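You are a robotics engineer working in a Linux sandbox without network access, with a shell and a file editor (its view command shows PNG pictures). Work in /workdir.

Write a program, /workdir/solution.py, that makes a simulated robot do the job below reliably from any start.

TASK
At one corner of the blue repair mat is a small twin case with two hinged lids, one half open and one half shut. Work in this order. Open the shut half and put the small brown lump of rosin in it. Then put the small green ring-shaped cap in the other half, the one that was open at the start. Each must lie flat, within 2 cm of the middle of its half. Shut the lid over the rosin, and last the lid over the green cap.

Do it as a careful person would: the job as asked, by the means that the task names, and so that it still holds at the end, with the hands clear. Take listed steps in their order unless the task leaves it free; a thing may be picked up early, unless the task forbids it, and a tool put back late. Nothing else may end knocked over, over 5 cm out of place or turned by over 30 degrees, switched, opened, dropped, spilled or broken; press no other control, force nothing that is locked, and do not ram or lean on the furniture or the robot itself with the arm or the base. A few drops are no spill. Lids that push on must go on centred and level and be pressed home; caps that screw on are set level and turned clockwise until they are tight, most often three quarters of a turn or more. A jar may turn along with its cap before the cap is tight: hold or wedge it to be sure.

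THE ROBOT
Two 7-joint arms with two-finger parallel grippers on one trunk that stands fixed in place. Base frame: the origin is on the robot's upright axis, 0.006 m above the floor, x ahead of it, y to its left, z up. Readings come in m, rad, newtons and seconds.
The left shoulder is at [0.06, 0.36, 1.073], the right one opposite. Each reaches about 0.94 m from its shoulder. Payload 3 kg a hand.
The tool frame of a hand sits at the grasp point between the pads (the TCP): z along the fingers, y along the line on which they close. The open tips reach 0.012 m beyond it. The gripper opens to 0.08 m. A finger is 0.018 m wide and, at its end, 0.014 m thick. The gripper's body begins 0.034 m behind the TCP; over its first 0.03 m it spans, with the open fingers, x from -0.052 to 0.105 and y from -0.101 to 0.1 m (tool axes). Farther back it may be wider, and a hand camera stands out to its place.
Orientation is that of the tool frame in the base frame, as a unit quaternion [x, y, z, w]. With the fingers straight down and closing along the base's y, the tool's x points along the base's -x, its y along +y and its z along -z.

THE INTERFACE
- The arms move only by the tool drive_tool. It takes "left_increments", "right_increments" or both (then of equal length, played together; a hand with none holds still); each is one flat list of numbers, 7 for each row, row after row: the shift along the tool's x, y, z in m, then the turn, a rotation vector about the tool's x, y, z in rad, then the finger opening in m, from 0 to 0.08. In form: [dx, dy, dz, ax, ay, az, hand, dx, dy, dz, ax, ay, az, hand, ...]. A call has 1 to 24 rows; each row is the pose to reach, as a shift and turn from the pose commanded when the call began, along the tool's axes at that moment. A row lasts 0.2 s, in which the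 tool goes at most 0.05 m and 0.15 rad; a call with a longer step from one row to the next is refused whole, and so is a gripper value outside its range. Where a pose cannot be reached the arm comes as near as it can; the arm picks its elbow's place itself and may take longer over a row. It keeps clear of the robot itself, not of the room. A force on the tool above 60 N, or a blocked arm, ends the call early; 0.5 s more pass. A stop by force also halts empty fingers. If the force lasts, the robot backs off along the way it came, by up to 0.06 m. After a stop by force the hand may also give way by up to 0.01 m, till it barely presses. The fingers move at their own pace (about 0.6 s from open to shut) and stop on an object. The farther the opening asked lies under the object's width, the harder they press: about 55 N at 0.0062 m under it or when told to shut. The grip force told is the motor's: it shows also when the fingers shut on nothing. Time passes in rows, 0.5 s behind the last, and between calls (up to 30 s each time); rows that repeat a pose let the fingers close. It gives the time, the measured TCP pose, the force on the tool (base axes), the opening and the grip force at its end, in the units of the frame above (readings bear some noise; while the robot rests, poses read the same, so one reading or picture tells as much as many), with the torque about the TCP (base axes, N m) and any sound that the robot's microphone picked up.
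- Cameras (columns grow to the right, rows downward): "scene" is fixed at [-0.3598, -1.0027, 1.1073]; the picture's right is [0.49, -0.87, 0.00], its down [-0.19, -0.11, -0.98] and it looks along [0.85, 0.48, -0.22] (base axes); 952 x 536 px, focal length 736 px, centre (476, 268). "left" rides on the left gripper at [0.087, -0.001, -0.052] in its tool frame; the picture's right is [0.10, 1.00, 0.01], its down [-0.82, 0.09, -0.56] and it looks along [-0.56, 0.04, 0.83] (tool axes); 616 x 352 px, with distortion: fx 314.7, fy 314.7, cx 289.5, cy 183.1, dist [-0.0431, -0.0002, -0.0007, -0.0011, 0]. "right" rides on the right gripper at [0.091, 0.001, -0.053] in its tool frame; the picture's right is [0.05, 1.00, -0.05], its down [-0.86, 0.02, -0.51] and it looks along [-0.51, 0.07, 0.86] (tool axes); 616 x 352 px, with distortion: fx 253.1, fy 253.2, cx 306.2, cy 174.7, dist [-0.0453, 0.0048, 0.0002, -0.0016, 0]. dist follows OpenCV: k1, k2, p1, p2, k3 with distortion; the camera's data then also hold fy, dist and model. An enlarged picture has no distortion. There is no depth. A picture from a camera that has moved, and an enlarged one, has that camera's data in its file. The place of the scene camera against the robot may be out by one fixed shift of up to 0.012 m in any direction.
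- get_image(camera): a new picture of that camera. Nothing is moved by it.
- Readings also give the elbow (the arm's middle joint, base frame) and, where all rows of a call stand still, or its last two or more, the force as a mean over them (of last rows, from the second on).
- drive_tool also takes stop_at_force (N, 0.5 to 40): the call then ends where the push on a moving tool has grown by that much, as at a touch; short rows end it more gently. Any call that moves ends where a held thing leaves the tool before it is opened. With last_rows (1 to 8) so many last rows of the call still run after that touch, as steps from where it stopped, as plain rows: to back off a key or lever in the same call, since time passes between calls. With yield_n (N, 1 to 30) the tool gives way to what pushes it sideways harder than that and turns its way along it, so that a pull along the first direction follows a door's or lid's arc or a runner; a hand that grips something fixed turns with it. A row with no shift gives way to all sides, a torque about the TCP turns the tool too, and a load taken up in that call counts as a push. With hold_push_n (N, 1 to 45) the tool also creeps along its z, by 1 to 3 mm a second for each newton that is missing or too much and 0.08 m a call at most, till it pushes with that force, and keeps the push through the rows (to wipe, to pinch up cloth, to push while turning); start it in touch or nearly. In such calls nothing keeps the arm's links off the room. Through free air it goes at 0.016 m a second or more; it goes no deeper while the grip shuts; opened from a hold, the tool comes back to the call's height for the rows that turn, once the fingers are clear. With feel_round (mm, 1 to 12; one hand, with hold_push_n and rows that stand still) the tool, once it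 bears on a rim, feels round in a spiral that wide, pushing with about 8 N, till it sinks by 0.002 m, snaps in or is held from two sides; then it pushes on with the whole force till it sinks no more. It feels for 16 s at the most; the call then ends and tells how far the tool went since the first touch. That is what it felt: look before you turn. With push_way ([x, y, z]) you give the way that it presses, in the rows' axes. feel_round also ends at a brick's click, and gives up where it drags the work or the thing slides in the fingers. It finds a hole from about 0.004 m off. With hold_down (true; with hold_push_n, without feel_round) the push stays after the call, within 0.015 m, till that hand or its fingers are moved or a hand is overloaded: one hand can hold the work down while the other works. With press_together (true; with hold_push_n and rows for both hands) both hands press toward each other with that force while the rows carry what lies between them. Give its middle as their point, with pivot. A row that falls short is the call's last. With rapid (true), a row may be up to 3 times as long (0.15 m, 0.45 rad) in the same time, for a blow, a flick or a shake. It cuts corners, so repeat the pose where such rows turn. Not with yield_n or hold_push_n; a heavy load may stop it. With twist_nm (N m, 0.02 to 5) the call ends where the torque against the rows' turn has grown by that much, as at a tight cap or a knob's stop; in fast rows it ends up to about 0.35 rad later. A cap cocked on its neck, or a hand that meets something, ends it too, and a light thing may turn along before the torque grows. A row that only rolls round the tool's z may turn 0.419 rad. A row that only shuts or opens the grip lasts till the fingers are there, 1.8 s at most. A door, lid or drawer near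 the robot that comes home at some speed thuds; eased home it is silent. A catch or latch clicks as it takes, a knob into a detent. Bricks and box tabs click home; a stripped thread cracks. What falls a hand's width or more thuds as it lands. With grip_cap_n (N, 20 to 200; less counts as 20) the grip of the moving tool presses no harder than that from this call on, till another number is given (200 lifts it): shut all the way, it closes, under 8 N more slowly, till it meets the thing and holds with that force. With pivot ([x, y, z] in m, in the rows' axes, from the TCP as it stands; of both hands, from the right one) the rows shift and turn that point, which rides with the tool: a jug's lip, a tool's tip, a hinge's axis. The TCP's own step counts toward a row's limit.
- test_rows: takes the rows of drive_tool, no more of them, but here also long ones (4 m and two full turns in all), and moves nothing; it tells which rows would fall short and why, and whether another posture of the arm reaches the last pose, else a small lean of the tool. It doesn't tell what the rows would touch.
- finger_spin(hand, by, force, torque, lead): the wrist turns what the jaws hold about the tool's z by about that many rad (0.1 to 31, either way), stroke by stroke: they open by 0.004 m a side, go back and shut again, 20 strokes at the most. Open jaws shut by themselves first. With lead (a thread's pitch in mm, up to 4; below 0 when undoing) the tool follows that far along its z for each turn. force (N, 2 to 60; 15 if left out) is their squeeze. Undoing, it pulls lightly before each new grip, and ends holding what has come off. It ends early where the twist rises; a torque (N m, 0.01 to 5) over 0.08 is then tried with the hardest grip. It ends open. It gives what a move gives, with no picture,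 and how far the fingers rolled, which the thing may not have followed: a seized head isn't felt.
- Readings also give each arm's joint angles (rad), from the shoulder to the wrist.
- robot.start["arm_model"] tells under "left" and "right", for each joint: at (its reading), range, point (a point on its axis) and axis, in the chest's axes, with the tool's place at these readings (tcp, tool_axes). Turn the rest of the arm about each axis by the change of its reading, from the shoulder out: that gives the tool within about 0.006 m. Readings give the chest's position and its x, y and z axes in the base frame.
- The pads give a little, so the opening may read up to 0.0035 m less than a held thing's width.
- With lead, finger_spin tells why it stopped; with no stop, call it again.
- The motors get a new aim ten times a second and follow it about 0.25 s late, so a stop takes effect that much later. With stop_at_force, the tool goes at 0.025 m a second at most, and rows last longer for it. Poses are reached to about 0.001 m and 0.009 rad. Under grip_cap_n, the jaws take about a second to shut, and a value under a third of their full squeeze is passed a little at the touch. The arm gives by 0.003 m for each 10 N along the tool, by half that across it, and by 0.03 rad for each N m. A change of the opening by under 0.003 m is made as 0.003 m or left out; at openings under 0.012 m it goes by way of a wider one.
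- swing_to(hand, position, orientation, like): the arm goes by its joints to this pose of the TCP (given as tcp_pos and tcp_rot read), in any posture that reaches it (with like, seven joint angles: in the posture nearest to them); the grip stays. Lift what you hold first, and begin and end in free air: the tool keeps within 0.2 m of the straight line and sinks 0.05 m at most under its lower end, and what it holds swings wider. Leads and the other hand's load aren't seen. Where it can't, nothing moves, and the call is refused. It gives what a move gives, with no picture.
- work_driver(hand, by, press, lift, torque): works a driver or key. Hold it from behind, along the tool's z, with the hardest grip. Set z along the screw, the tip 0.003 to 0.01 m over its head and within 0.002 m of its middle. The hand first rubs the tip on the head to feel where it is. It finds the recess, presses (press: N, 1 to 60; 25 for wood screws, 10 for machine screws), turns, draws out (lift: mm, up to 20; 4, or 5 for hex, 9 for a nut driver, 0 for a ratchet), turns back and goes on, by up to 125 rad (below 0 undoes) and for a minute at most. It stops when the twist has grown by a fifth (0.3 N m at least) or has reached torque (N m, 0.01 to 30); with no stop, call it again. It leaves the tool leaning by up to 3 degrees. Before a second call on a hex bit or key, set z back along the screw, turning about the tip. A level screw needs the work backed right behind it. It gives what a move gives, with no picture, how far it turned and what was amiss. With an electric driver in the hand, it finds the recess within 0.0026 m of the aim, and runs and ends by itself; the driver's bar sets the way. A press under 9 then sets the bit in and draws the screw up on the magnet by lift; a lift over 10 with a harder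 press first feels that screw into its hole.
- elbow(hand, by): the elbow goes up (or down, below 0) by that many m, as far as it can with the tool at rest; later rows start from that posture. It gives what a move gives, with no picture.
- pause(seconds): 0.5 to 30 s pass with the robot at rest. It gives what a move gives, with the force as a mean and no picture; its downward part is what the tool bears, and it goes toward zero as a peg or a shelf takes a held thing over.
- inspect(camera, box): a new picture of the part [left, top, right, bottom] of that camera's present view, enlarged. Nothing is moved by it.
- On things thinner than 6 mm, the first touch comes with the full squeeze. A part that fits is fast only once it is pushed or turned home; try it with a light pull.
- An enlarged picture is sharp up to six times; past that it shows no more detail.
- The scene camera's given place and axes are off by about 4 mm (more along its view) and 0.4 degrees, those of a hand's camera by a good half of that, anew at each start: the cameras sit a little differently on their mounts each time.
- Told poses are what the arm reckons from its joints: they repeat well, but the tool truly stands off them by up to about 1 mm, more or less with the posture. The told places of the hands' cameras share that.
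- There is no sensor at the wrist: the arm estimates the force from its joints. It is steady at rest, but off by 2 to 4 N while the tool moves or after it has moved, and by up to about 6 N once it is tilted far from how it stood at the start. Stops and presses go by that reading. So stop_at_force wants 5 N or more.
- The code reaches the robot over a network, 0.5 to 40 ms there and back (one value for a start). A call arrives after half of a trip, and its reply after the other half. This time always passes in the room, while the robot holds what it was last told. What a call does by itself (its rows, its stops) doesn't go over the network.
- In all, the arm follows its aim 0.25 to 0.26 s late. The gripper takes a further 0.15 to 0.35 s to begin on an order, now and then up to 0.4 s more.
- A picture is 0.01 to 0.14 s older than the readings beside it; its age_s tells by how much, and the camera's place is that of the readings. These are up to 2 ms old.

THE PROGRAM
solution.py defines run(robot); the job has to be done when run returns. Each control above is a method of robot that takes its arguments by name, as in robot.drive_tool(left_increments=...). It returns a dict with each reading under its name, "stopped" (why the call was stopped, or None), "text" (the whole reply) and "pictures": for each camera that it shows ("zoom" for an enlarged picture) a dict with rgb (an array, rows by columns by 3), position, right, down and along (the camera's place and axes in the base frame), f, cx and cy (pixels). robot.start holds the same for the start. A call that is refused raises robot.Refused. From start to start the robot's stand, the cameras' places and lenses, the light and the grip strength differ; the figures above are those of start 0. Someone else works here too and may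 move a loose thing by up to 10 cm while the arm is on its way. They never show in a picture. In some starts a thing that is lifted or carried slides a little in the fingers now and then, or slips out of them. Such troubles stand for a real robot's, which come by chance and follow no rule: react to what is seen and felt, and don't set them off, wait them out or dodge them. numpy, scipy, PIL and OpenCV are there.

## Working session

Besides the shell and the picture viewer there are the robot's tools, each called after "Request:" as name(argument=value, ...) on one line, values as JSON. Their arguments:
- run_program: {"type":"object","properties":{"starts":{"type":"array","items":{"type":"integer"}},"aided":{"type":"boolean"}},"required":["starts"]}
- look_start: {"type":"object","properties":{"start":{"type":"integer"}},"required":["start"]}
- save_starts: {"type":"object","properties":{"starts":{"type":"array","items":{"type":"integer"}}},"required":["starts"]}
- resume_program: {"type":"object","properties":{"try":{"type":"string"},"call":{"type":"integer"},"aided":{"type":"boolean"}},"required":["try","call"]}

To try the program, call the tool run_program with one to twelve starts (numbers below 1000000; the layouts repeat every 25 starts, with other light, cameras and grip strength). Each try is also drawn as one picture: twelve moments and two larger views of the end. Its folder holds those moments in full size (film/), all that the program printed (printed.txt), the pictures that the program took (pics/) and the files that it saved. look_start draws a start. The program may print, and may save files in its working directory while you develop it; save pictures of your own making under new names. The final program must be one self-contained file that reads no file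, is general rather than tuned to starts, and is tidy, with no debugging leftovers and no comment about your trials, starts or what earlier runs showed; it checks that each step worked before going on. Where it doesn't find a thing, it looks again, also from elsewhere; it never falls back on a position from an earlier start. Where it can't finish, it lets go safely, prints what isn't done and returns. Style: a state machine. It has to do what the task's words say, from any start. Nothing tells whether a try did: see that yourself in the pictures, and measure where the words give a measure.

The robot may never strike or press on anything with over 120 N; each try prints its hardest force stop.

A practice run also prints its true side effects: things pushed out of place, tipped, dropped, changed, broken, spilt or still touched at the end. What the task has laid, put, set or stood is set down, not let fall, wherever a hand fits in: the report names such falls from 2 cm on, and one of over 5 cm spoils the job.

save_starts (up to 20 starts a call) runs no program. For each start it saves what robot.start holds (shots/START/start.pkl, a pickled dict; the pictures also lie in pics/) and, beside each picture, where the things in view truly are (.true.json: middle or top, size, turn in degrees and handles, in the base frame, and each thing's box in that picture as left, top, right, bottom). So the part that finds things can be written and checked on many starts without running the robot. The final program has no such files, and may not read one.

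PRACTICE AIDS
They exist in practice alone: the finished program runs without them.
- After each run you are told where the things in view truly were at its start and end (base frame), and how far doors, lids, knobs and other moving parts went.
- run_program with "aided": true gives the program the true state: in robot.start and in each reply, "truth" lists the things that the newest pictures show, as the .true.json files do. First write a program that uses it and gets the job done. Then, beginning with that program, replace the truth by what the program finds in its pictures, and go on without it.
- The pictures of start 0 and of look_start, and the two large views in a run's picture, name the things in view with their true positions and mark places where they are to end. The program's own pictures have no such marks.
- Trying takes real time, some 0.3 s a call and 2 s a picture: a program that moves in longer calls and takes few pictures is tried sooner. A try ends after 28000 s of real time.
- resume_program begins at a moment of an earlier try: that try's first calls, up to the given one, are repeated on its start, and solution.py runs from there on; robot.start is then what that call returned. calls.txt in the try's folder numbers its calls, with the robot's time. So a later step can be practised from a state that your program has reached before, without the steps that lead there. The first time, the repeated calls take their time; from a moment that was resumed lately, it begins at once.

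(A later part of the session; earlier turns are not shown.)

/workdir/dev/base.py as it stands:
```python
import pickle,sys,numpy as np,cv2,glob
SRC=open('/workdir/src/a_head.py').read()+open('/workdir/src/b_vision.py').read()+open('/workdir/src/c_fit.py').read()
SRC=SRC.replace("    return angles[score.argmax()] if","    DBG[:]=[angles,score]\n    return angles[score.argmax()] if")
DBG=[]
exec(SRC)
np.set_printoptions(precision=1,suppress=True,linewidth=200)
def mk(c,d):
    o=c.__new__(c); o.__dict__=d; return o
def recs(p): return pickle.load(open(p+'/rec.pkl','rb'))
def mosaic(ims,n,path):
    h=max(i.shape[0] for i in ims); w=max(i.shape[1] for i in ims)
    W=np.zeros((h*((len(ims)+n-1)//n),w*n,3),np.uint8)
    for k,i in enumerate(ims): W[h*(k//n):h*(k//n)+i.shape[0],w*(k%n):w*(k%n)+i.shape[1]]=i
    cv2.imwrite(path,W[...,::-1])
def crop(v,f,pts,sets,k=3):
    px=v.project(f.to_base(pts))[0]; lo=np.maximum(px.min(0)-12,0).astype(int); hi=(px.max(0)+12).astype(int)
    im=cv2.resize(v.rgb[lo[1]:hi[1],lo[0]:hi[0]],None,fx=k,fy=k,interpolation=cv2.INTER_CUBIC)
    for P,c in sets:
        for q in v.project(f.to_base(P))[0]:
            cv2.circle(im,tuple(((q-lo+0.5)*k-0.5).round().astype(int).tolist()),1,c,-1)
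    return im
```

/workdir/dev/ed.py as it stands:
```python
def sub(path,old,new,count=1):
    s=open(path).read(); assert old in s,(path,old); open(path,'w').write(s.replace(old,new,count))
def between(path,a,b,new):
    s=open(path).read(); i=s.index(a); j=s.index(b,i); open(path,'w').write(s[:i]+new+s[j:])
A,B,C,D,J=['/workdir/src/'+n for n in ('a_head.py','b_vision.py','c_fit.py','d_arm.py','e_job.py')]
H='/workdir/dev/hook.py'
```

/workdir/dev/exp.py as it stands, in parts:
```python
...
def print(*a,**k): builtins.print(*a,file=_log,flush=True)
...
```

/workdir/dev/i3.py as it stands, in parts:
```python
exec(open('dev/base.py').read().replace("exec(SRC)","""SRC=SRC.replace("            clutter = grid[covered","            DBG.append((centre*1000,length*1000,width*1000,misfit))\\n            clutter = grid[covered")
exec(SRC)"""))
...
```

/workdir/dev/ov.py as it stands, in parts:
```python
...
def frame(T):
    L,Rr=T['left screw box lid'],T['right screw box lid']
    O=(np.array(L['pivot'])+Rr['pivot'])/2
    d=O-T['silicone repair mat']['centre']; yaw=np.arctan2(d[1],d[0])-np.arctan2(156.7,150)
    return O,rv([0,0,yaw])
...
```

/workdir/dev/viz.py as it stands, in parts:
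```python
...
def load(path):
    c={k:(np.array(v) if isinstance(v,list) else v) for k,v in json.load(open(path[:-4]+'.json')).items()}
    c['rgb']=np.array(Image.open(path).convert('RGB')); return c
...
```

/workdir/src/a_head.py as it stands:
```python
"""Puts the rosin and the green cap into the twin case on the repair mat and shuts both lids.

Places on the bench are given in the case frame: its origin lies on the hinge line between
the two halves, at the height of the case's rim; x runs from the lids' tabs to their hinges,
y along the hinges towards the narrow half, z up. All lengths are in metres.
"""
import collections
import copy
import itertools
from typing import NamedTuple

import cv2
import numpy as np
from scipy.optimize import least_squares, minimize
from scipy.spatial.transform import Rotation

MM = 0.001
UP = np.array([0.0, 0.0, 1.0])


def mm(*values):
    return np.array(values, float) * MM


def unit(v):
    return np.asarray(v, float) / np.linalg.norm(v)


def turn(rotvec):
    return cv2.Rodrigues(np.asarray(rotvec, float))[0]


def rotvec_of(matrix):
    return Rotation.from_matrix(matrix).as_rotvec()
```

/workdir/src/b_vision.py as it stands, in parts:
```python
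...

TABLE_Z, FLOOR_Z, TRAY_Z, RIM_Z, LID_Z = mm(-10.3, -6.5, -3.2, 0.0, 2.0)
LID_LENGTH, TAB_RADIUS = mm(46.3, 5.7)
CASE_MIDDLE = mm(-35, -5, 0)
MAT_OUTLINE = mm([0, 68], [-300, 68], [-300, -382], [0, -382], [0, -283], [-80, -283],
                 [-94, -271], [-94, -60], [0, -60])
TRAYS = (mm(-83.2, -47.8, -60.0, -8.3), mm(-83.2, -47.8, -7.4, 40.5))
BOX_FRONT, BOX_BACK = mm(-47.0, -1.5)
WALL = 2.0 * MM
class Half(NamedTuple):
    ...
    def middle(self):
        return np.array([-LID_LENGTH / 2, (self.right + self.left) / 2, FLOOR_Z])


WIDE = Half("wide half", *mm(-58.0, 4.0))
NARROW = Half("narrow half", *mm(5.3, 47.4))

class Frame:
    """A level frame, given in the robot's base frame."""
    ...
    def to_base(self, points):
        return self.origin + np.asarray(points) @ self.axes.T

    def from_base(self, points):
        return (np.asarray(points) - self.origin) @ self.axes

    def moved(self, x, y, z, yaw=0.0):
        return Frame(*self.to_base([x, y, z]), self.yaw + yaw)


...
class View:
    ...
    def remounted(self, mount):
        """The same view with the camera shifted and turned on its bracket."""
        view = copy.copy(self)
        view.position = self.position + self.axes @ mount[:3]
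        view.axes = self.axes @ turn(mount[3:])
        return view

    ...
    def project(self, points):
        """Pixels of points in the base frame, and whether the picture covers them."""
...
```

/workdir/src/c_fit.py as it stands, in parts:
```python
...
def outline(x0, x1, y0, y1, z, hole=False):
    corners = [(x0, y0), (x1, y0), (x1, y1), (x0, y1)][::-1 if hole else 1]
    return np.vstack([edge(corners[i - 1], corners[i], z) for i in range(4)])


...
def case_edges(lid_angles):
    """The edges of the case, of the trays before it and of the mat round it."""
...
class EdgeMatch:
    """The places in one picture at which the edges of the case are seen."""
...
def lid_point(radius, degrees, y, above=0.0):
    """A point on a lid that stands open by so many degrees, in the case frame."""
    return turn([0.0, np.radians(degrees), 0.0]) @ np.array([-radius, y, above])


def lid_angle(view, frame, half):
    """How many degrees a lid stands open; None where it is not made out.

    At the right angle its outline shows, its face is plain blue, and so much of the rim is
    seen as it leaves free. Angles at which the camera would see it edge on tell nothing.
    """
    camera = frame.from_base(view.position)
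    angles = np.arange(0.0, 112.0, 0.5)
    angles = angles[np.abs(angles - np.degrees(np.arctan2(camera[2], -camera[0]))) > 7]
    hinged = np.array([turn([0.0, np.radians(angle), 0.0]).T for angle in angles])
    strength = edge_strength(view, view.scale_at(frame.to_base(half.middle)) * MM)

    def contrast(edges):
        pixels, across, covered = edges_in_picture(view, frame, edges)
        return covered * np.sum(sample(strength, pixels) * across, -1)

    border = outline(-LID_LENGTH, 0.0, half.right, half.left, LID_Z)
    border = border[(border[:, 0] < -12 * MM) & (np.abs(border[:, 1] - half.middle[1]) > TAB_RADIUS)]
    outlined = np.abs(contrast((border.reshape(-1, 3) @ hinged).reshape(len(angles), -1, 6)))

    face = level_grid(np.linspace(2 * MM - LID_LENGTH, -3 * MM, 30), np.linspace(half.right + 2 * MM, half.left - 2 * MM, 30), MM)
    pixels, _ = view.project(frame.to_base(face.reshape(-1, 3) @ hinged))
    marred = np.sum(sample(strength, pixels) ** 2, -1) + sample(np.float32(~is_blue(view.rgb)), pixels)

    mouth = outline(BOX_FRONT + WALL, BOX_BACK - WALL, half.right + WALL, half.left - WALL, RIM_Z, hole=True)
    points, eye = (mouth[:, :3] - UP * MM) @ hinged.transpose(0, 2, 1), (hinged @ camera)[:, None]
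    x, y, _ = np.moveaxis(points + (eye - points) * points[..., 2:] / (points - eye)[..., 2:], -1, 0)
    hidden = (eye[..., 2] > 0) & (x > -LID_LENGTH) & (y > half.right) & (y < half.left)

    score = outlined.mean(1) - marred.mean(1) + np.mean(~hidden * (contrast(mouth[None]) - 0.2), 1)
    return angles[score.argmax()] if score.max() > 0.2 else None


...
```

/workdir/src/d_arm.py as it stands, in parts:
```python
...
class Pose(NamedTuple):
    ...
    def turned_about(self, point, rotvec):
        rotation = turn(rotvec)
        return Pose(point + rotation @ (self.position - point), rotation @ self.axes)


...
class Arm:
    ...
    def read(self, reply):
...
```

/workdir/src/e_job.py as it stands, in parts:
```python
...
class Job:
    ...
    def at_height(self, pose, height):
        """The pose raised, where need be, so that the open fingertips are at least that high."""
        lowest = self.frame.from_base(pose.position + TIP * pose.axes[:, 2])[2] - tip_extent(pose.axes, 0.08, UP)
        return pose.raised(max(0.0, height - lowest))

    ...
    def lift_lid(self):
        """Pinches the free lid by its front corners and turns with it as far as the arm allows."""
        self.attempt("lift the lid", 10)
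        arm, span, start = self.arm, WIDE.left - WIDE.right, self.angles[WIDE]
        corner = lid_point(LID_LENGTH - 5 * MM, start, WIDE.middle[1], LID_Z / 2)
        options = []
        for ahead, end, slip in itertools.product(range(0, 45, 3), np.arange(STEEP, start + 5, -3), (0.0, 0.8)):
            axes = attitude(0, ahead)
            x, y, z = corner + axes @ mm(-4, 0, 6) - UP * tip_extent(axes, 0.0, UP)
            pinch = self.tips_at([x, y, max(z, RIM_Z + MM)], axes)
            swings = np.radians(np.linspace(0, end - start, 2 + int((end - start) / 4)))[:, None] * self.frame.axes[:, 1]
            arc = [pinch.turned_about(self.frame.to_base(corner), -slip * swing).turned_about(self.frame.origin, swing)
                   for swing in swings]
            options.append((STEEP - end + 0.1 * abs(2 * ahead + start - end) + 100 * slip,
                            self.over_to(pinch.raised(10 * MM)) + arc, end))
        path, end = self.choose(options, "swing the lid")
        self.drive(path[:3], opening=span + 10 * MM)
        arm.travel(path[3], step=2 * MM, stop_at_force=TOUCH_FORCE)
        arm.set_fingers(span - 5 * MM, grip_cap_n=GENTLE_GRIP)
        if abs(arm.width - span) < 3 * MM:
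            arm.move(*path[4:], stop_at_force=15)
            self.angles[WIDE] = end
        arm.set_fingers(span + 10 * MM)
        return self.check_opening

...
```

Request:
run_program(starts=[4,6,8,10,3,12], aided=true)

```text
start 4: the program ran to its end; ended at 169 s after 99 calls; force stops 0; side effects: none; picture: runs/013_start4/film.png
truly, at the start (base frame, m): right screw box lid middle [0.776, 0.307, 0.794], turned to -0.0 degrees (shut 0.0, open 110.0); rosin lump middle [0.654, 0.265, 0.79], turned -94.0 degrees; silicone repair mat middle [0.644, 0.184, 0.789], turned -93.0 degrees; green tube cap middle [0.58, 0.256, 0.789], turned -108.0 degrees; left screw box lid middle [0.807, 0.36, 0.817], turned to 101.8 degrees (shut 0.0, open 110.0); nozzle cap middle [0.819, 0.001, 0.901], turned -142.0 degrees; alcohol bottle cap middle [0.624, 0.435, 0.963], turned -16.0 degrees; laptop's Ctrl key middle [0.811, -0.044, 0.857], slid to -0.0 (shut 0.0, open 0.002); green screwdriver middle [0.582, -0.023, 0.791], turned -159.0 degrees; laptop's Fn key middle [0.81, -0.065, 0.857], slid to -0.0 (shut 0.0, open 0.002); bamboo toothbrush middle [0.578, -0.012, 0.794], turned 24.0 degrees; laptop's Home key middle [0.808, -0.086, 0.857], slid to -0.0 (shut 0.0, open 0.002); laptop's Shift key middle [0.83, -0.06, 0.865], slid to -0.0 (shut 0.0, open 0.002); yellow-capped screwdriver middle [0.531, -0.012, 0.791], turned -162.0 degrees; laptop's Alt key middle [0.807, -0.108, 0.857], slid to -0.0 (shut 0.0, open 0.002); front camera module middle [0.692, -0.003, 0.789], turned -44.0 degrees
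truly, at the end (base frame, m): right screw box lid middle [0.777, 0.307, 0.794], turned to 0.1 degrees (shut 0.0, open 110.0); rosin lump middle [0.772, 0.307, 0.79], turned 173.0 degrees; silicone repair mat middle [0.643, 0.184, 0.789], turned -93.0 degrees; green tube cap middle [0.772, 0.353, 0.789], turned -129.0 degrees; left screw box lid middle [0.779, 0.361, 0.794], turned to -0.0 degrees (shut 0.0, open 110.0); alcohol bottle cap middle [0.624, 0.435, 0.963], turned -16.0 degrees; spare logic board middle [0.733, 0.298, 0.788], turned -91.0 degrees; phone back cover middle [0.63, 0.336, 0.791], turned -94.0 degrees; camera module middle [0.729, 0.321, 0.789], turned 96.0 degrees; SIM tray middle [0.617, 0.352, 0.789], turned -105.0 degrees; spare charging board middle [0.734, 0.353, 0.789], turned -116.0 degrees; alcohol bottle middle [0.624, 0.435, 0.874], turned -16.0 degrees; board cover plate middle [0.727, 0.378, 0.791], turned -100.0 degrees; opened phone middle [0.561, 0.098, 0.792], turned -97.0 degrees; old phone battery middle [0.56, 0.087, 0.792], turned -97.0 degrees; antenna board middle [0.738, 0.029, 0.789], turned -1.0 degrees
truly, parts that move: right screw box lid turns from 0 (shut) to 110 (open) degrees: -0 at the start, -0 to 105.3 on the way, 0.1 at the end; left screw box lid turns from 0 (shut) to 110 (open) degrees: 101.8 at the start, -0 to 110 on the way, -0 at the end; laptop's Ctrl key slides from 0 (shut) to 2 (open) mm: -0 at the start, -0 to -0 on the way, -0 at the end; laptop's Fn key slides from 0 (shut) to 2 (open) mm: -0 at the start, -0 to -0 on the way, -0 at the end; laptop's Home key slides from 0 (shut) to 2 (open) mm: -0 at the start, -0 to -0 on the way, -0 at the end; laptop's Shift key slides from 0 (shut) to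 2 (open) mm: -0 at the start, -0 to -0 on the way, -0 at the end; laptop's Alt key slides from 0 (shut) to 2 (open) mm: -0 at the start, -0 to -0 on the way, -0 at the end; laptop lid turns from 0 (shut) to 130 (open) degrees: 122 at the start, 122 to 122 on the way, 122 at the end
Done.

start 6: the program ran to its end; ended at 245 s after 130 calls; force stops 0; side effects: none; picture: runs/013_start6/film.png
truly, at the start (base frame, m): right screw box lid middle [0.873, -0.175, 0.792], turned to -0.0 degrees (shut 0.0, open 110.0); rosin lump middle [0.749, -0.138, 0.788], turned -130.0 degrees; silicone repair mat middle [0.693, -0.198, 0.787], turned -128.0 degrees; green tube cap middle [0.686, -0.103, 0.787], turned 16.0 degrees; left screw box lid middle [0.931, -0.152, 0.814], turned to 110.0 degrees (shut 0.0, open 110.0); nozzle cap middle [0.73, -0.449, 0.898], turned -178.0 degrees; laptop lid middle [0.691, -0.67, 1.006], turned to 122.0 degrees (shut 0.0, open 130.0); laptop's Alt key middle [0.657, -0.531, 0.855], slid to -0.0 (shut 0.0, open 0.002); laptop's Home key middle [0.671, -0.514, 0.855], slid to -0.0 (shut 0.0, open 0.002); laptop's Fn key middle [0.684, -0.498, 0.855], slid to -0.0 (shut 0.0, open 0.002); laptop's Z key middle [0.681, -0.532, 0.863], slid to -0.0 (shut 0.0, open 0.002); laptop's X key middle [0.667, -0.549, 0.863], slid to -0.0 (shut 0.0, open 0.002); laptop's Ctrl key middle [0.698, -0.482, 0.855], slid to -0.0 (shut 0.0, open 0.002); laptop's C key middle [0.653, -0.566, 0.863], slid to -0.0 (shut 0.0, open 0.002); laptop's Shift key middle [0.704, -0.504, 0.863], slid to -0.0 (shut 0.0, open 0.002); laptop's Space key middle [0.615, -0.581, 0.855], slid to -0.0 (shut 0.0, open 0.002)
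truly, at the end (base frame, m): right screw box lid middle [0.87, -0.175, 0.792], turned to -0.0 degrees (shut 0.0, open 110.0); rosin lump middle [0.867, -0.173, 0.788], turned 139.0 degrees; silicone repair mat middle [0.69, -0.199, 0.787], turned -128.0 degrees; green tube cap middle [0.901, -0.13, 0.787], turned 17.0 degrees; left screw box lid middle [0.903, -0.133, 0.792], turned to -0.0 degrees (shut 0.0, open 110.0); alcohol bottle cap middle [0.82, 0.018, 0.961], turned -42.0 degrees; spare logic board middle [0.83, -0.157, 0.786], turned -127.0 degrees; phone back cover middle [0.768, -0.067, 0.789], turned -129.0 degrees; camera module middle [0.84, -0.136, 0.786], turned 61.0 degrees; SIM tray middle [0.766, -0.046, 0.787], turned -141.0 degrees; spare charging board middle [0.862, -0.113, 0.786], turned -152.0 degrees; alcohol bottle middle [0.82, 0.018, 0.871], turned -42.0 degrees; board cover plate middle [0.871, -0.089, 0.788], turned -136.0 degrees; opened phone middle [0.574, -0.22, 0.79], turned -133.0 degrees; old phone battery middle [0.566, -0.228, 0.79], turned -133.0 degrees; toothpick middle [0.692, -0.377, 0.786], turned -44.0 degrees
truly, parts that move: right screw box lid turns from 0 (shut) to 110 (open) degrees: -0 at the start, -0 to 109.5 on the way, -0 at the end; left screw box lid turns from 0 (shut) to 110 (open) degrees: 110 at the start, -0 to 110 on the way, -0 at the end; laptop lid turns from 0 (shut) to 130 (open) degrees: 122 at the start, 122 to 122 on the way, 122 at the end; laptop's Alt key slides from 0 (shut) to 2 (open) mm: -0 at the start, -0 to -0 on the way, -0 at the end; laptop's Home key slides from 0 (shut) to 2 (open) mm: -0 at the start, -0 to -0 on the way, -0 at the end; laptop's Fn key slides from 0 (shut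) to 2 (open) mm: -0 at the start, -0 to -0 on the way, -0 at the end; laptop's Z key slides from 0 (shut) to 2 (open) mm: -0 at the start, -0 to -0 on the way, -0 at the end; laptop's X key slides from 0 (shut) to 2 (open) mm: -0 at the start, -0 to -0 on the way, -0 at the end
Done.

start 8: the program ran to its end; ended at 192 s after 119 calls; force stops 0; side effects: none; picture: runs/013_start8/film.png
truly, at the start (base frame, m): right screw box lid middle [0.846, 0.396, 0.798], turned to -0.0 degrees (shut 0.0, open 110.0); rosin lump middle [0.725, 0.351, 0.793], turned -93.0 degrees; silicone repair mat middle [0.717, 0.27, 0.793], turned -91.0 degrees; green tube cap middle [0.651, 0.343, 0.792], turned 90.0 degrees; left screw box lid middle [0.879, 0.449, 0.819], turned to 110.0 degrees (shut 0.0, open 110.0); yellow-capped screwdriver middle [0.609, 0.072, 0.795], turned -160.0 degrees; bamboo toothbrush middle [0.655, 0.072, 0.798], turned 26.0 degrees; old phone battery middle [0.635, 0.171, 0.796], turned -96.0 degrees; green screwdriver middle [0.66, 0.062, 0.795], turned -157.0 degrees; opened phone middle [0.636, 0.182, 0.796], turned -96.0 degrees; curved paper cutting middle [0.592, -0.036, 0.79], its own corners [[0.575, -0.036, 0.79], [0.573, -0.041, 0.79], [0.611, -0.042, 0.79], [0.61, -0.027, 0.79]], 100% lying open; plastic pry sheet middle [0.649, -0.039, 0.791], its own corners [[0.63, -0.013, 0.791], [0.625, -0.06, 0.791], [0.689, -0.059, 0.791], [0.683, -0.013, 0.791]], 100% lying open; long paper cutting middle [0.687, -0.013, 0.789], its own corners [[0.659, 0.014, 0.787], [0.697, -0.052, 0.791], [0.704, -0.043, 0.79], [0.683, 0.014, 0.788]], 100% lying open; computer mouse middle [0.635, -0.115, 0.806], turned -89.0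 degrees; mouse wheel middle [0.66, -0.115, 0.809], turned to -0.0 degrees (shut 0.0, open 360.0); alcohol bottle cap middle [0.691, 0.52, 0.967], turned -14.0 degrees
truly, at the end (base frame, m): right screw box lid middle [0.844, 0.395, 0.799], turned to 4.6 degrees (shut 0.0, open 110.0); rosin lump middle [0.841, 0.396, 0.793], turned 175.0 degrees; silicone repair mat middle [0.715, 0.268, 0.793], turned -91.0 degrees; green tube cap middle [0.843, 0.448, 0.792], turned 74.0 degrees; left screw box lid middle [0.846, 0.449, 0.799], turned to 4.7 degrees (shut 0.0, open 110.0); spare logic board middle [0.801, 0.386, 0.792], turned -90.0 degrees; alcohol bottle cap middle [0.691, 0.52, 0.967], turned -14.0 degrees; phone back cover middle [0.697, 0.42, 0.794], turned -92.0 degrees; camera module middle [0.797, 0.409, 0.792], turned 97.0 degrees; SIM tray middle [0.684, 0.436, 0.793], turned -104.0 degrees; spare charging board middle [0.801, 0.441, 0.792], turned -115.0 degrees; opened phone middle [0.635, 0.181, 0.796], turned -96.0 degrees; alcohol bottle middle [0.691, 0.52, 0.877], turned -14.0 degrees; old phone battery middle [0.634, 0.17, 0.796], turned -96.0 degrees; board cover plate middle [0.793, 0.465, 0.794], turned -99.0 degrees; antenna board middle [0.814, 0.117, 0.793], turned 0.0 degrees
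truly, parts that move: right screw box lid turns from 0 (shut) to 110 (open) degrees: -0 at the start, -0 to 107.8 on the way, 4.6 at the end; left screw box lid turns from 0 (shut) to 110 (open) degrees: 110 at the start, 3.4 to 110 on the way, 4.7 at the end; mouse wheel turns from 0 (shut) to 360 (open) degrees: -0 at the start, -0 to -0 on the way, -0 at the end; left desk drawer slides from 0 (shut) to 310 (open) mm: 0 at the start, 0 to 0 on the way, 0 at the end
Done.

start 10: the program ran to its end; ended at 188 s after 114 calls; force stops 0; side effects: none; picture: runs/013_start10/film.png
truly, at the start (base frame, m): right screw box lid middle [0.705, 0.122, 0.795], turned to -0.0 degrees (shut 0.0, open 110.0); rosin lump middle [0.581, 0.082, 0.791], turned -96.0 degrees; silicone repair mat middle [0.569, 0.002, 0.79], turned -94.0 degrees; green tube cap middle [0.506, 0.081, 0.79], turned -86.0 degrees; left screw box lid middle [0.737, 0.173, 0.818], turned to 102.6 degrees (shut 0.0, open 110.0); alcohol bottle cap middle [0.56, 0.252, 0.964], turned -6.0 degrees; alcohol bottle middle [0.56, 0.252, 0.875], turned -6.0 degrees; old phone battery middle [0.482, -0.092, 0.793], turned -99.0 degrees; opened phone middle [0.484, -0.081, 0.793], turned -99.0 degrees; yellow-capped screwdriver middle [0.451, -0.19, 0.792], turned -164.0 degrees; SIM tray middle [0.547, 0.171, 0.79], turned -107.0 degrees; bamboo toothbrush middle [0.497, -0.192, 0.795], turned 23.0 degrees; green screwdriver middle [0.501, -0.203, 0.792], turned -160.0 degrees; phone back cover middle [0.559, 0.154, 0.792], turned -95.0 degrees; front camera module middle [0.612, -0.186, 0.79], turned -46.0 degrees; curved paper cutting middle [0.428, -0.296, 0.788], its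 own corners [[0.411, -0.296, 0.788], [0.409, -0.301, 0.788], [0.447, -0.304, 0.788], [0.446, -0.289, 0.788]], 100% lying open
truly, at the end (base frame, m): right screw box lid middle [0.704, 0.12, 0.795], turned to -0.0 degrees (shut 0.0, open 110.0); rosin lump middle [0.701, 0.12, 0.791], turned 171.0 degrees; silicone repair mat middle [0.567, 0.001, 0.79], turned -94.0 degrees; green tube cap middle [0.705, 0.175, 0.79], turned -85.0 degrees; left screw box lid middle [0.708, 0.174, 0.795], turned to -0.0 degrees (shut 0.0, open 110.0); alcohol bottle cap middle [0.56, 0.252, 0.964], turned -6.0 degrees; spare logic board middle [0.66, 0.113, 0.789], turned -93.0 degrees; phone back cover middle [0.558, 0.153, 0.792], turned -95.0 degrees; camera module middle [0.657, 0.136, 0.79], turned 94.0 degrees; SIM tray middle [0.545, 0.17, 0.79], turned -107.0 degrees; spare charging board middle [0.662, 0.168, 0.79], turned -118.0 degrees; alcohol bottle middle [0.56, 0.252, 0.875], turned -6.0 degrees; board cover plate middle [0.656, 0.193, 0.792], turned -102.0 degrees; opened phone middle [0.482, -0.082, 0.793], turned -99.0 degrees; old phone battery middle [0.481, -0.093, 0.793], turned -99.0 degrees; antenna board middle [0.658, -0.156, 0.79], turned -3.0 degrees
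truly, parts that move: right screw box lid turns from 0 (shut) to 110 (open) degrees: -0 at the start, -0 to 106.2 on the way, -0 at the end; left screw box lid turns from 0 (shut) to 110 (open) degrees: 102.6 at the start, -0 to 110 on the way, -0 at the end; left desk drawer slides from 0 (shut) to 310 (open) mm: 0 at the start, 0 to 0 on the way, 0 at the end
Done.

start 3: the program ran to its end; ended at 167 s after 103 calls; force stops 0; side effects: none; picture: runs/013_start3/film.png
truly, at the start (base frame, m): right screw box lid middle [0.451, -0.803, 0.793], turned to -0.0 degrees (shut 0.0, open 110.0); rosin lump middle [0.394, -0.686, 0.789], turned -177.0 degrees; silicone repair mat middle [0.313, -0.685, 0.789], turned -176.0 degrees; green tube cap middle [0.377, -0.619, 0.788], turned 2.0 degrees; left screw box lid middle [0.507, -0.83, 0.815], turned to 110.0 degrees (shut 0.0, open 110.0); alcohol bottle cap middle [0.559, -0.638, 0.963], turned -81.0 degrees; alcohol bottle middle [0.559, -0.638, 0.873], turned -81.0 degrees; SIM tray middle [0.477, -0.639, 0.788], turned 172.0 degrees; phone back cover middle [0.462, -0.654, 0.79], turned -177.0 degrees; opened phone middle [0.218, -0.614, 0.792], turned 180.0 degrees; old phone battery middle [0.207, -0.614, 0.792], turned 180.0 degrees; board cover plate middle [0.516, -0.745, 0.79], turned 177.0 degrees; camera module middle [0.46, -0.754, 0.788], turned 13.0 degrees; spare charging board middle [0.492, -0.755, 0.788], turned 161.0 degrees; spare logic board middle [0.437, -0.761, 0.788], turned -174.0 degrees
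truly, at the end (base frame, m): right screw box lid middle [0.449, -0.802, 0.793], turned to -0.0 degrees (shut 0.0, open 110.0); silicone repair mat middle [0.311, -0.685, 0.789], turned -176.0 degrees; green tube cap middle [0.496, -0.793, 0.788], turned 48.0 degrees; left screw box lid middle [0.503, -0.799, 0.793], turned to -0.0 degrees (shut 0.0, open 110.0); alcohol bottle cap middle [0.559, -0.638, 0.963], turned -81.0 degrees; spare logic board middle [0.436, -0.76, 0.788], turned -174.0 degrees; phone back cover middle [0.461, -0.654, 0.79], turned -177.0 degrees; camera module middle [0.458, -0.754, 0.788], turned 12.0 degrees; SIM tray middle [0.475, -0.639, 0.788], turned 172.0 degrees; spare charging board middle [0.49, -0.755, 0.788], turned 160.0 degrees; alcohol bottle middle [0.559, -0.638, 0.873], turned -81.0 degrees; opened phone middle [0.217, -0.613, 0.792], turned 180.0 degrees; board cover plate middle [0.514, -0.745, 0.79], turned 177.0 degrees; old phone battery middle [0.206, -0.613, 0.792], turned 180.0 degrees; toothpick middle [0.181, -0.806, 0.787], turned -91.0 degrees; antenna board middle [0.169, -0.797, 0.789], turned -84.0 degrees
truly, parts that move: right screw box lid turns from 0 (shut) to 110 (open) degrees: -0 at the start, -0 to 106.9 on the way, -0 at the end; left screw box lid turns from 0 (shut) to 110 (open) degrees: 110 at the start, -0 to 110 on the way, -0 at the end; left desk drawer slides from 0 (shut) to 310 (open) mm: 0 at the start, 0 to 0 on the way, 0 at the end
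Done.

start 12: the program ran to its end; ended at 199 s after 126 calls; force stops 0; side effects: none; picture: runs/013_start12/film.png
truly, at the start (base frame, m): right screw box lid middle [0.858, -0.3, 0.785], turned to -0.0 degrees (shut 0.0, open 110.0); rosin lump middle [0.737, -0.255, 0.781], turned -134.0 degrees; silicone repair mat middle [0.677, -0.311, 0.78], turned -132.0 degrees; green tube cap middle [0.679, -0.21, 0.779], turned -117.0 degrees; left screw box lid middle [0.917, -0.281, 0.806], turned to 110.0 degrees (shut 0.0, open 110.0); yellow-capped screwdriver middle [0.466, -0.39, 0.782], turned 159.0 degrees; bamboo toothbrush middle [0.502, -0.42, 0.785], turned -15.0 degrees; old phone battery middle [0.551, -0.332, 0.783], turned -137.0 degrees; green screwdriver middle [0.498, -0.431, 0.782], turned 162.0 degrees; opened phone middle [0.559, -0.325, 0.783], turned -137.0 degrees; curved paper cutting middle [0.384, -0.461, 0.777], its own corners [[0.37, -0.45, 0.777], [0.365, -0.452, 0.777], [0.394, -0.478, 0.777], [0.402, -0.466, 0.777]], 100% lying open; long paper cutting middle [0.47, -0.506, 0.776], its own corners [[0.467, -0.467, 0.774], [0.452, -0.541, 0.778], [0.463, -0.539, 0.777], [0.485, -0.482, 0.775]], 100% lying open; plastic pry sheet middle [0.425, -0.5, 0.778], its own corners [[0.427, -0.468, 0.778], [0.393, -0.5, 0.778], [0.441, -0.542, 0.778], [0.467, -0.503, 0.778]], 100% lying open; front camera module middle [0.596, -0.486, 0.78], turned -84.0 degrees; nozzle cap middle [0.697, -0.564, 0.891], turned 178.0 degrees; SIM card middle [0.602, -0.502, 0.778], turned -112.0 degrees
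truly, at the end (base frame, m): right screw box lid middle [0.856, -0.3, 0.786], turned to 4.6 degrees (shut 0.0, open 110.0); rosin lump middle [0.853, -0.297, 0.781], turned 133.0 degrees; silicone repair mat middle [0.675, -0.311, 0.78], turned -132.0 degrees; green tube cap middle [0.89, -0.259, 0.779], turned -113.0 degrees; left screw box lid middle [0.892, -0.261, 0.786], turned to 4.6 degrees (shut 0.0, open 110.0); alcohol bottle cap middle [0.823, -0.106, 0.954], turned -52.0 degrees; spare logic board middle [0.817, -0.28, 0.779], turned -131.0 degrees; phone back cover middle [0.761, -0.185, 0.781], turned -133.0 degrees; camera module middle [0.829, -0.259, 0.779], turned 57.0 degrees; SIM tray middle [0.762, -0.164, 0.78], turned -145.0 degrees; alcohol bottle middle [0.824, -0.105, 0.864], turned -52.0 degrees; spare charging board middle [0.853, -0.238, 0.779], turned -156.0 degrees; opened phone middle [0.557, -0.325, 0.783], turned -137.0 degrees; board cover plate middle [0.863, -0.214, 0.781], turned -140.0 degrees; old phone battery middle [0.549, -0.332, 0.783], turned -137.0 degrees; toothpick middle [0.665, -0.489, 0.778], turned -48.0 degrees
truly, parts that move: right screw box lid turns from 0 (shut) to 110 (open) degrees: -0 at the start, -0 to 108 on the way, 4.6 at the end; left screw box lid turns from 0 (shut) to 110 (open) degrees: 110 at the start, 3.4 to 110 on the way, 4.6 at the end; left desk drawer slides from 0 (shut) to 310 (open) mm: 0 at the start, 0 to 0 on the way, 0 at the end
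Done.
```

```bash
cd /workdir && python3 dev/sm.py runs/013_start*; ./lg 013_start12 press_home | cut -c1-110 | awk '/match/{exit} 1'; ./lg 013_start6 draw_lid | cut -c1-110 | head -34; grep -h posture runs/013_start4/out.txt
```

```text
013_start10 survey pry <w 11.5/10.0> lift lift push search measur pick carry search measur pick carry shut <w 4.0/-0.0> shut draw <w 4.0/-0.0> shut <w 0.5/-0.0> <n 1.0/-0.0> withdr | M [1.0] g 50 press 11c 0 mat [-1. -1.]
013_start12 survey pry <w 13.0/10.8> lift lift push search measur pick search measur pick carry search measur pick carry shut <w 6.0/4.6> shut draw <w 0.0/4.6> shut <w 2.0/4.6> <n 0.0/4.6> withdr | M [1.4] g 60 press 11 13 mat [-1. -2.]
013_start3 survey pry <w 11.5/10.7> lift push search measur pick carry search measur pick carry shut <w 2.5/-0.0> shut <w 0.0/-0.0> <n 0.5/-0.0> withdr | M [1.5] g 58 press 12c 14c mat [-0. -2.]
013_start4 survey pry <w 12.5/12.7> lift push search measur pick carry search measur pick carry shut <w 3.0/0.1> shut <w 0.0/0.1> <n 1.0/-0.0> withdr | M [1.3] g 66 press 2 1 mat [0. 0.]
013_start6 survey pry <w 9.0/8.1> lift lift lift lift push search measur pick carry search measur pick carry shut <w 0.0/-0.0> shut draw <w 2.5/-0.0> shut <w 0.5/-0.0> <n 1.0/-0.0> withdr | M [0.7] g 64 press 0 0 mat [-2. -3.]
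013_start8 survey pry <w 10.0/8.9> lift lift push search measur pick carry search measur pick carry shut <w 6.0/4.6> shut <w 2.5/4.6> <n 0.5/4.7> withdr | M [2.1] g 60 press 21 14 mat [-2. -1.]
STATE press_home t 161.8
 t162.8 n2 tips [-31.6 -26.3 4.] att [90.9 7.8 12.] w0.0 g22 F [0. -2.1 5.] M [0.1 0.2 0.] q4 1.29 
 t163.7 n2 tips [-31.4 -26.3 3.] att [90.9 7.8 12.] w0.0 g22 F [-1.2 -3.7 8.4] M [0.1 0.2 0.1] q4 1.28 
 t164.6 n2 tips [-31.5 -26.4 2.5] att [91. 7.8 12.1] w0.0 g22 F [-1.1 -1.6 10.9] M [-0. 0.2 0.] q4 1.29 
 t165.7 n3 tips [-31.5 -27.5 17.9] att [91.1 8.2 11.9] w0.0 g22 F [-0.3 -1. -0.3] M [0. 0. -0.2] q4 1.31 
 t167.6 n7 tips [-40.1 -20.5 76.7] att [99.7 -0.1 0.1] w80.0 g0 F [1.1 -1.3 0.9] M [0. 0.1 -0.1] q4 0.91 
STATE draw_lid_nearer t 212.2
 t215.1 n8 tips [-17. 16.2 64.2] att [91. 3.8 23.8] w80.0 g0 F [1.4 0.1 -1.9] M [0.1 0.2 0.2] q4 0.81 
 t218.7 n15 tips [-52.6 15.7 24.8] att [91.2 3.9 23.9] w80.0 g0 F [2.6 0.7 0.] M [0.1 0.3 0.2] q4 1.05 
 t221.3 n10 tips [-79.1 -34.3 76.8] att [129.9 0.3 0.2] w80.0 g0 F [0.7 0.1 0.5] M [0. 0.1 0.1] q4 0.91 
 match 0.58 (([-0.8, -0.7, -0.6]), 0.0)
 lid wide half 2.5 true -0.0
 lid narrow half 63.0 true 63.3
STATE shut_lid t 221.3
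 t229.2 n8 tips [24.6 16.1 77.4] att [94.5 19.4 23.3] w0.0 g12 F [0.8 -0. 0.3] M [0.1 0.3 0.3] q4 0.83 
 t235.3 n25 tips [-31.4 17.3 8.6] att [94.3 19.2 23.7] w0.0 g12 F [1.7 1.4 0.8] M [-0.1 0.4 0.2] q4 1.11 
 t238.1 n12 tips [-32.4 17.4 1.5] att [94.3 19.2 23.7] w0.0 g12 F [1.5 1.3 1.8] M [0. 0.4 0.2] q4 1.10 row 11:
STATE press_home t 238.1
 t239.0 n2 tips [-30.2 16.2 17.6] att [94.3 19.2 23.7] w0.0 g12 F [0.8 0.5 -0.3] M [0. 0.2 0.2] q4 1.12 
 t241.8 n11 tips [-80.9 -34.5 77.9] att [130. -0. -0.1] w80.0 g0 F [2.3 1. -1.6] M [0.1 0.2 0.1] q4 0.91 
 match 0.65 (([-0.8, -0.5, -0.1]), 0.3)
 lid wide half 0.5 true -0.0
 lid narrow half 1.0 true -0.0
STATE withdraw t 241.8
 t245.3 n13 tips [-129.1 -109.7 171.7] att [60. 0.3 -0.3] w80.0 g0 F [0.4 0.6 -0.3] M [0.1 0.2 0.1] q4 1.52 
END [] {'find the blue mat': 1, 'make out the case': 1, 'free the lid from its catch': 1, 'lift the lid': 4, '
  posture [-0.07, 0.43, 0.26, 1.9, -0.14, 0.83, 0.74] [0.11, 0.42, 0.07, 1.9, -0.04, 0.83, 0.68]
  posture got [0.11, 0.41, 0.07, 1.9, -0.04, 0.83, 0.67]
```

```bash
cd /workdir && for d in runs/012_start{0,1} runs/013_start*; do echo $d $(grep -c click $d/out.txt) $(grep -h heard $d/out.txt | sed 's/.*tips \(\[[^]]*\]\).*F \(\[[^]]*\]\).*heard/\1 \2/' | tr -s ' '); done; ./lg 013_start12 measure_item | cut -c1-150 | head -12; ./lg 013_start4 shut_lid | cut -c1-110 | head -7
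```

```text
runs/012_start0 2 [-30. -26.8 2.1] [-0.2 -0.5 9.6]: click [-30.9 16. 1.3] [-1.9 0. 6.8]: click
runs/012_start1 2 [-30.9 -26.5 2.2] [-6. -3.1 30.6]: click [-31.2 26.1 18.1] [ 0.3 0.7 -0.5]: click
runs/013_start10 2 [-31.4 -27. 17.7] [ 0.5 -1.1 0.2]: click [-31.7 26.4 2.5] [-0.5 -1.2 2.2]: click
runs/013_start12 0
runs/013_start3 2 [-30.1 -27.7 2.3] [-1.2 -2. 12.4]: click [-31. 17. 2.2] [-2.6 -1.8 13.8]: click
runs/013_start4 2 [-31.4 -26.7 2.2] [-1.6 -0.8 0.9]: click [-31.9 26.4 2.4] [0.3 0.2 2.5]: click
runs/013_start6 2 [-31.3 -26.7 1.5] [2. 1.5 2.6]: click [-32.4 17.4 1.5] [1.5 1.3 1.8]: click
runs/013_start8 0
STATE measure_item t 81.8
 t83.6 n5 tips [-148.8 -37.9 91.6] att [90.1 0.1 0.2] w80.0 g0 F [-0.3 -0.7 1.3] M [-0.1 0.1 -0.1] q4 1.54 
 item rosin [(([-143.5, -74.]), 93, 0.15)] true (([-144.2, -74.6, -2.3]), -92, 0)
STATE pick_item t 83.6
 t87.2 n6 tips [-144.1 -75.1 9.5] att [92.5 0.1 -0.4] w49.9 g0 F [0.8 -0. 0.2] M [0.1 0.2 -0.] q4 1.65 
 item rosin [] true (([-177.4, -115.4, -2.3]), -93, 0)
STATE search_item t 87.2
 t89.1 n7 tips [-75.2 -63.7 111.5] att [90.1 -0.2 0.3] w80.0 g0 F [-0. -0.3 0.2] M [-0.2 0.1 -0.1] q4 1.36 
 item rosin [(([-179. , -115.5]), 88, 0.18), (([14.6, -53.]), -152, 1.07), (([-111. , -2.5]), 65, 1.19)] true (([-177.4, -115.4, -2.3]), -93, 0)
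 item rosin [(([-179.5, -115.4]), 87, 0.18)] true (([-177.4, -115.4, -2.3]), -93, 0)
STATE measure_item t 89.1
 t91.1 n6 tips [-184.8 -78.2 92.4] att [89.7 -0. -0.1] w80.0 g0 F [0.3 -0.2 1.1] M [-0.1 0.3 0.] q4 1.80 
STATE shut_lid t 133.2
 t139.5 n3 tips [33.1 -26.8 63.9] att [90.2 -0.1 -0.2] w0.0 g20 F [0.4 1.8 1.7] M [-0.3 0. 0.1] q4 1.07 
 t144.6 n23 tips [-31.3 -26.7 8.9] att [89.6 -0.1 -0.2] w0.0 g19 F [-0.5 -1.1 1.] M [-0.1 -0.2 -0.1] q4 1.51 
 t147.0 n12 tips [-31.4 -26.7 2.2] att [89.6 -0.1 -0.2] w0.0 g20 F [-1.6 -0.8 0.9] M [-0.2 -0.4 0.] q4 1.51 ro
STATE press_home t 147.0
 t147.9 n2 tips [-30.7 -27.2 18.7] att [90.2 -0.3 0.3] w0.0 g19 F [-0.4 1. 0.4] M [-0.2 -0.1 -0.2] q4 1.51 
 t149.7 n6 tips [-35.7 -14.8 75.3] att [99.8 0.4 0.1] w79.9 g0 F [1. 0.9 2.1] M [-0.3 -0.1 -0.1] q4 1.56 
```

```bash
cd /workdir && export OMP_NUM_THREADS=1 OPENBLAS_NUM_THREADS=1; cat > dev/t4.py <<'E'
exec(open('dev/base.py').read())
from scipy.sparse import lil_matrix
_e=edge; IDS={}; P2={}
def edge(a,b,z):
    r=_e(a,b,z); k=IDS.setdefault(tuple(np.round(np.r_[a,b,z]*1000,1).tolist()),len(IDS))
    for row in r: P2[tuple(row[:3])]=(k,np.cross(UP,row[3:]))
    return r
runs=sys.argv[1:]; data=[]
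for i,p in enumerate(runs):
    seen=collections.Counter()
    for r in recs(p):
        if r[0]!='match': continue
        v=mk(View,r[1]); f=mk(Frame,r[2]); m=r[3]
        v.axes=v.axes@turn(m[3:]).T; v.position=v.position-v.axes@m[:3]
        T=r[5]; ang={WIDE:T['right screw box lid']['now'],NARROW:T['left screw box lid']['now']}
        O=(np.array(T['left screw box lid']['pivot'])+T['right screw box lid']['pivot'])/2
        key=tuple(0 if a<1 else 2 if a>80 else 1 for a in ang.values()); seen[key]+=1
        if 1 in key or seen[key]>(3 if key==(0,2) else 1): continue
        M=EdgeMatch(v,f,case_edges(ang),0.008)
        ids=np.array([P2[tuple(q)][0] for q in M.points]); N=np.array([P2[tuple(q)][1] for q in M.points])
        data.append((i,M,ids,N,O,f.yaw))
K=list(IDS); Z=sorted({k[4] for k in K}); zi=np.array([Z.index(k[4]) for k in K]); nk,nz,nr,nd=len(K),len(Z),len(runs),len(data)
def res(x):
    e,z,R,F=x[:nk],x[nk:nk+nz],x[nk+nz:nk+nz+9*nr].reshape(-1,9),x[nk+nz+9*nr:].reshape(-1,4); out=[]
    for (i,M,ids,N,O,yaw),d in zip(data,F):
        f=Frame(*(O+R[i,6:]+d[:3]),yaw+d[3])
        px,_=M.view.remounted(R[i,:6]).project(f.to_base(M.points+N*e[ids,None]+UP*z[zi[ids],None]))
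        r=np.sum((px-M.pixels)*M.across,1); out.append(r/(1+(r/0.5)**2)**.25)
    return np.concatenate(out+[e/.002,z/.003,(R/[.003,.003,.004,.005,.005,.005,.0007,.0007,.0007]).ravel(),(F/[.0003,.0003,.0001,.02]).ravel()])
x=least_squares(res,np.zeros(nk+nz+9*nr+4*nd),x_scale=1e-3,max_nfev=8).x*1000
print('z',Z,x[nk:nk+nz])
cnt=np.bincount(np.concatenate([d[2] for d in data]),minlength=nk)
for n,(k,e,c) in enumerate(zip(K,x,cnt)):
    a=np.array(k[:2]); d=unit(np.array(k[2:4])-a); q=a+np.array([-d[1],d[0]])*e; ax=int(abs(d[0])>.5)
    print('%s %.1f>%.1f(%d)'%('xy'[ax],a[ax],q[ax],c),end=' z%.0f\n'%k[4] if n+1==nk or K[n+1][4]!=k[4] else ', ')
E
time python3 dev/t4.py runs/012_start{0,1} runs/013_start*
```

```text
z [-6.5, -3.2, 0.0, 2.0] [ 0.1 -0.4 -0.8 -0.6]
x -83.2>-83.5(590), y -60.0>-60.7(163), x -47.8>-48.1(310), y -8.3>-9.1(206), x -81.2>-81.5(639), y -10.3>-10.8(95), x -49.8>-50.1(522), y -58.0>-58.5(241), x -83.2>-83.6(632), y -7.4>-7.7(456), x -47.8>-48.0(358), y 40.5>40.0(48), x -81.2>-81.4(564), y 38.5>38.6(1), x -49.8>-50.0(406), y -5.4>-5.9(380) z-3
x -46.3>-46.5(581), y -58.0>-58.1(241), x 0.0>-0.1(647), y 4.0>3.6(475) z2
x -47.0>-47.6(477), y 5.3>5.4(336), x -1.5>-2.0(465), y 47.4>47.3(440), x -45.0>-45.5(416), y 45.4>45.1(447), x -3.5>-4.2(412), y 7.3>7.3(443) z0
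y 68.0>68.2(349), x -94.0>-93.2(38) z-6
x -47.0>-47.5(176), y -58.0>-57.6(128), x -1.5>-2.0(175), y 4.0>4.2(128), x -45.0>-45.5(168), y 2.0>2.2(112), x -3.5>-4.2(164), y -56.0>-55.5(112) z0
x -46.3>-46.4(81), y 5.3>5.6(96), x 0.0>-0.0(90), y 47.4>47.5(89) z2
real	0m16.253s
user	0m15.557s
sys	0m0.461s
```

```bash
cd /workdir && export OMP_NUM_THREADS=1 OPENBLAS_NUM_THREADS=1; python3 - <<'E'
exec(open('dev/ed.py').read())
sub(B,'mm(-10.3, -6.5, -3.2, 0.0, 2.0)','mm(-9.5, -5.8, -2.8, 0.0, 2.2)')
sub(B,'mm(46.3, 5.7)\n','mm(46.5, 5.7)\nHINGE = mm(0, 0, 0.8)\n')
sub(B,'(mm(-83.2, -47.8, -60.0, -8.3), mm(-83.2, -47.8, -7.4, 40.5))','(mm(-83.5, -48.1, -60.6, -9.0), mm(-83.5, -48.1, -7.8, 40.2))')
sub(B,'mm(-47.0, -1.5)','mm(-47.5, -2.1)')
sub(B,'mm(-58.0, 4.0)','mm(-57.7, 3.8)'); sub(B,'mm(5.3, 47.4)','mm(5.4, 47.3)')
sub(C,'return turn([0.0, np.radians(degrees), 0.0]) @ np.array([-radius, y, above])','return HINGE + turn([0.0, np.radians(degrees), 0.0]) @ ([-radius, y, above] - HINGE)')
sub(C,'''    camera = frame.from_base(view.position)
    angles =''','''    frame = frame.moved(*HINGE)
    camera = frame.from_base(view.position)
    angles =''')
sub(C,'''    border = outline(-LID_LENGTH, 0.0, half.right, half.left, LID_Z)
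''','''    border = outline(-LID_LENGTH, 0.0, half.right, half.left, LID_Z - HINGE[2])
''')
sub(C,'half.left - WALL, RIM_Z, hole=True)','half.left - WALL, RIM_Z - HINGE[2], hole=True)')
sub(C,'(mouth[:, :3] - UP * MM) @','mouth[:, :3] @')
sub(J,'.turned_about(self.frame.origin, swing)','.turned_about(hinge, swing)')
sub(J,'''WIDE.middle[1], LID_Z / 2)
''','''WIDE.middle[1], LID_Z / 2)
        hinge = self.frame.to_base(HINGE)
''')
E
cat > dev/l3.py <<'E'
exec(open('dev/base.py').read())
out=[]
for p in sys.argv[1:]:
    for r in recs(p):
        if r[0]=='match':
            v=mk(View,r[1]); f=mk(Frame,r[2]); last=(v,f,dict(zip((WIDE,NARROW),r[4]))); F=None
        if r[0]=='lid' and r[4] is not None:
            if F is None: F=EdgeMatch(last[0],last[1],case_edges(last[2]),0.004).at_height(r[2]['origin'][2])
            out.append((p,r[1],F.__dict__,r[3],r[4]))
pickle.dump(out,open('/tmp/lids.pkl','wb')); print(len(out))
E
cat > dev/l4.py <<'E'
import sys
t=open('dev/base.py').read()
V=eval(sys.argv[1]) if len(sys.argv)>1 else []
exec(t.replace("exec(SRC)","for a,b in V:\n    assert a in SRC; SRC=SRC.replace(a,b)\nexec(SRC)"))
z=[];aj=[];bad=[];errs=[];mx=[]
for p,v,f,n,t in pickle.load(open('/tmp/lids.pkl','rb')):
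    v=mk(View,v); f=mk(Frame,f); a=lid_angle(v,f,WIDE if n[0]=='w' else NARROW); c=f.from_base(v.position); eo=np.degrees(np.arctan2(c[2],-c[0]))
    if a is None or abs(a-t)>6: bad.append('%s %s %s/%.0f eo%.0f s%.2f'%(p[5:],n[0],a,t,eo,DBG[1].max())); continue
    mx.append(DBG[1].max())
    if t<1: z.append('%s%g'%(n[0],a))
    elif t<14: aj.append('%s%g/%.0f'%(n[0],a,t))
    else: errs.append(a-t)
print('shut',*z); print('ajar',*aj); print('open err %.1f sd %.1f'%(np.mean(errs),np.std(errs)),'low scores',np.sort(mx)[:5].round(2).tolist()); print(*bad,sep='; ')
E
python3 dev/l3.py runs/011* runs/012* runs/013*; python3 dev/l4.py; python3 dev/l4.py '[("outlined = np.abs(contrast((border.reshape(-1, 3) @ hinged).reshape(len(angles), -1, 6)))","outlined = contrast((border.reshape(-1, 3) @ hinged).reshape(len(angles), -1, 6)); outlined=np.where(angles[:,None]<20,outlined,abs(outlined))")]'
```

```text
180
shut w0 w0.5 w0.5 w0 w0.5 w0 w0 n0 w0 w0 n0.5 w0 w0.5 w0 n0.5 w0 w0 n0 w0 w0 n0.5 w0 w0 w0 n0.5
ajar w5/5 w9.5/10 w6.5/7 w11/12 w7.5/8 w10/10 w11.5/11 w5/5 w5.5/5 w3.5/5 n4.5/5 w9.5/11 w11/13 w7/8 w8/9 w4.5/5 w2/5 n0/5
open err -2.6 sd 1.4 low scores [0.46, 0.46, 0.53, 0.54, 0.55]
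012_start6 w 6.5/62 eo64 s0.33
shut w0 w0.5 w0.5 w0 w0.5 w0 w0 n0 w0 w0 n0.5 w0 w0.5 w0 n0.5 w0 w0 n0 w0 w0 n0.5 w0 w0 w0 n0.5
ajar w5/5 w9.5/10 w6.5/7 w11/12 w7.5/8 w10/10 w11.5/11 w5/5 w5.5/5 w3.5/5 n4.5/5 w9.5/11 w11/13 w7/8 w8/9 w4.5/5 n0/5
open err -2.6 sd 1.4 low scores [0.33, 0.46, 0.53, 0.54, 0.55]
013_start8 w None/5 eo83 s0.19
```

```bash
cd /workdir && export OMP_NUM_THREADS=1 OPENBLAS_NUM_THREADS=1; python3 - <<'E'
exec(open('dev/ed.py').read())
sub(C,'''    outlined = np.abs(contrast((border.reshape(-1, 3) @ hinged).reshape(len(angles), -1, 6)))
''','''    outlined = contrast((border.reshape(-1, 3) @ hinged).reshape(len(angles), -1, 6))
    outlined[angles > 20] = np.abs(outlined[angles > 20])
''')
sub(C,'if score.max() > 0.2 else','if score.max() > 0.36 else')
sub('dev/l3.py',"dict(zip((WIDE,NARROW),r[4]))","dict(zip((WIDE,NARROW),np.maximum(r[4],5)))")
E
python3 dev/l3.py runs/011* runs/012* runs/013*; python3 dev/l4.py
cat > dev/l2.py <<'E'
exec(open('dev/base.py').read())
ims=[]
for p,v,f,n,t in pickle.load(open('/tmp/lids.pkl','rb')):
    if n[0]=='n' and 1<t<10:
        v=mk(View,v); f=mk(Frame,f); a=lid_angle(v,f,NARROW); print(p,a,DBG[1][:14].round(2).tolist())
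        o=[HINGE+(outline(-LID_LENGTH,0,NARROW.right,NARROW.left,LID_Z)[::2,:3]-HINGE)@turn([0,np.radians(x),0]).T for x in (0,t)]
        ims.append(crop(v,f,mm([5,-2,0],[-58,-2,0],[5,60,0],[-58,60,0]),[(o[0],(255,0,0)),(o[1],(255,255,0))],3))
mosaic(ims,2,'m1.png')
E
python3 dev/l2.py
```

```text
180
shut w0 w0.5 w0.5 w0 w0.5 w0 w0 n0 w0 w0.5 w0.5 w0.5 n1 w0.5 w0 n0 w0.5 w0 n0.5 w0 w0.5 w0.5 n0.5
ajar w5.5/5 w9.5/10 w6.5/7 w11/12 w7.5/8 w10/10 w11.5/11 w5/5 w6/5 w4.5/5 n5/5 w9.5/11 w11/13 w7/8 w8/9 w4.5/5 w5/5 n5.5/5
open err -2.6 sd 1.4 low scores [0.53, 0.54, 0.55, 0.56, 0.57]
012_start1 w None/0 eo70 s0.17; 012_start1 n None/-0 eo70 s0.14; 012_start6 w None/62 eo64 s0.33
runs/013_start12 5.0 [-0.08, -0.05, 0.0, 0.07, 0.16, 0.24, 0.44, 0.62, 0.7, 0.72, 0.73, 0.71, 0.68, 0.64]
runs/013_start8 5.5 [-0.12, -0.1, -0.07, -0.02, 0.06, 0.18, 0.36, 0.55, 0.66, 0.73, 0.76, 0.76, 0.75, 0.71]
```

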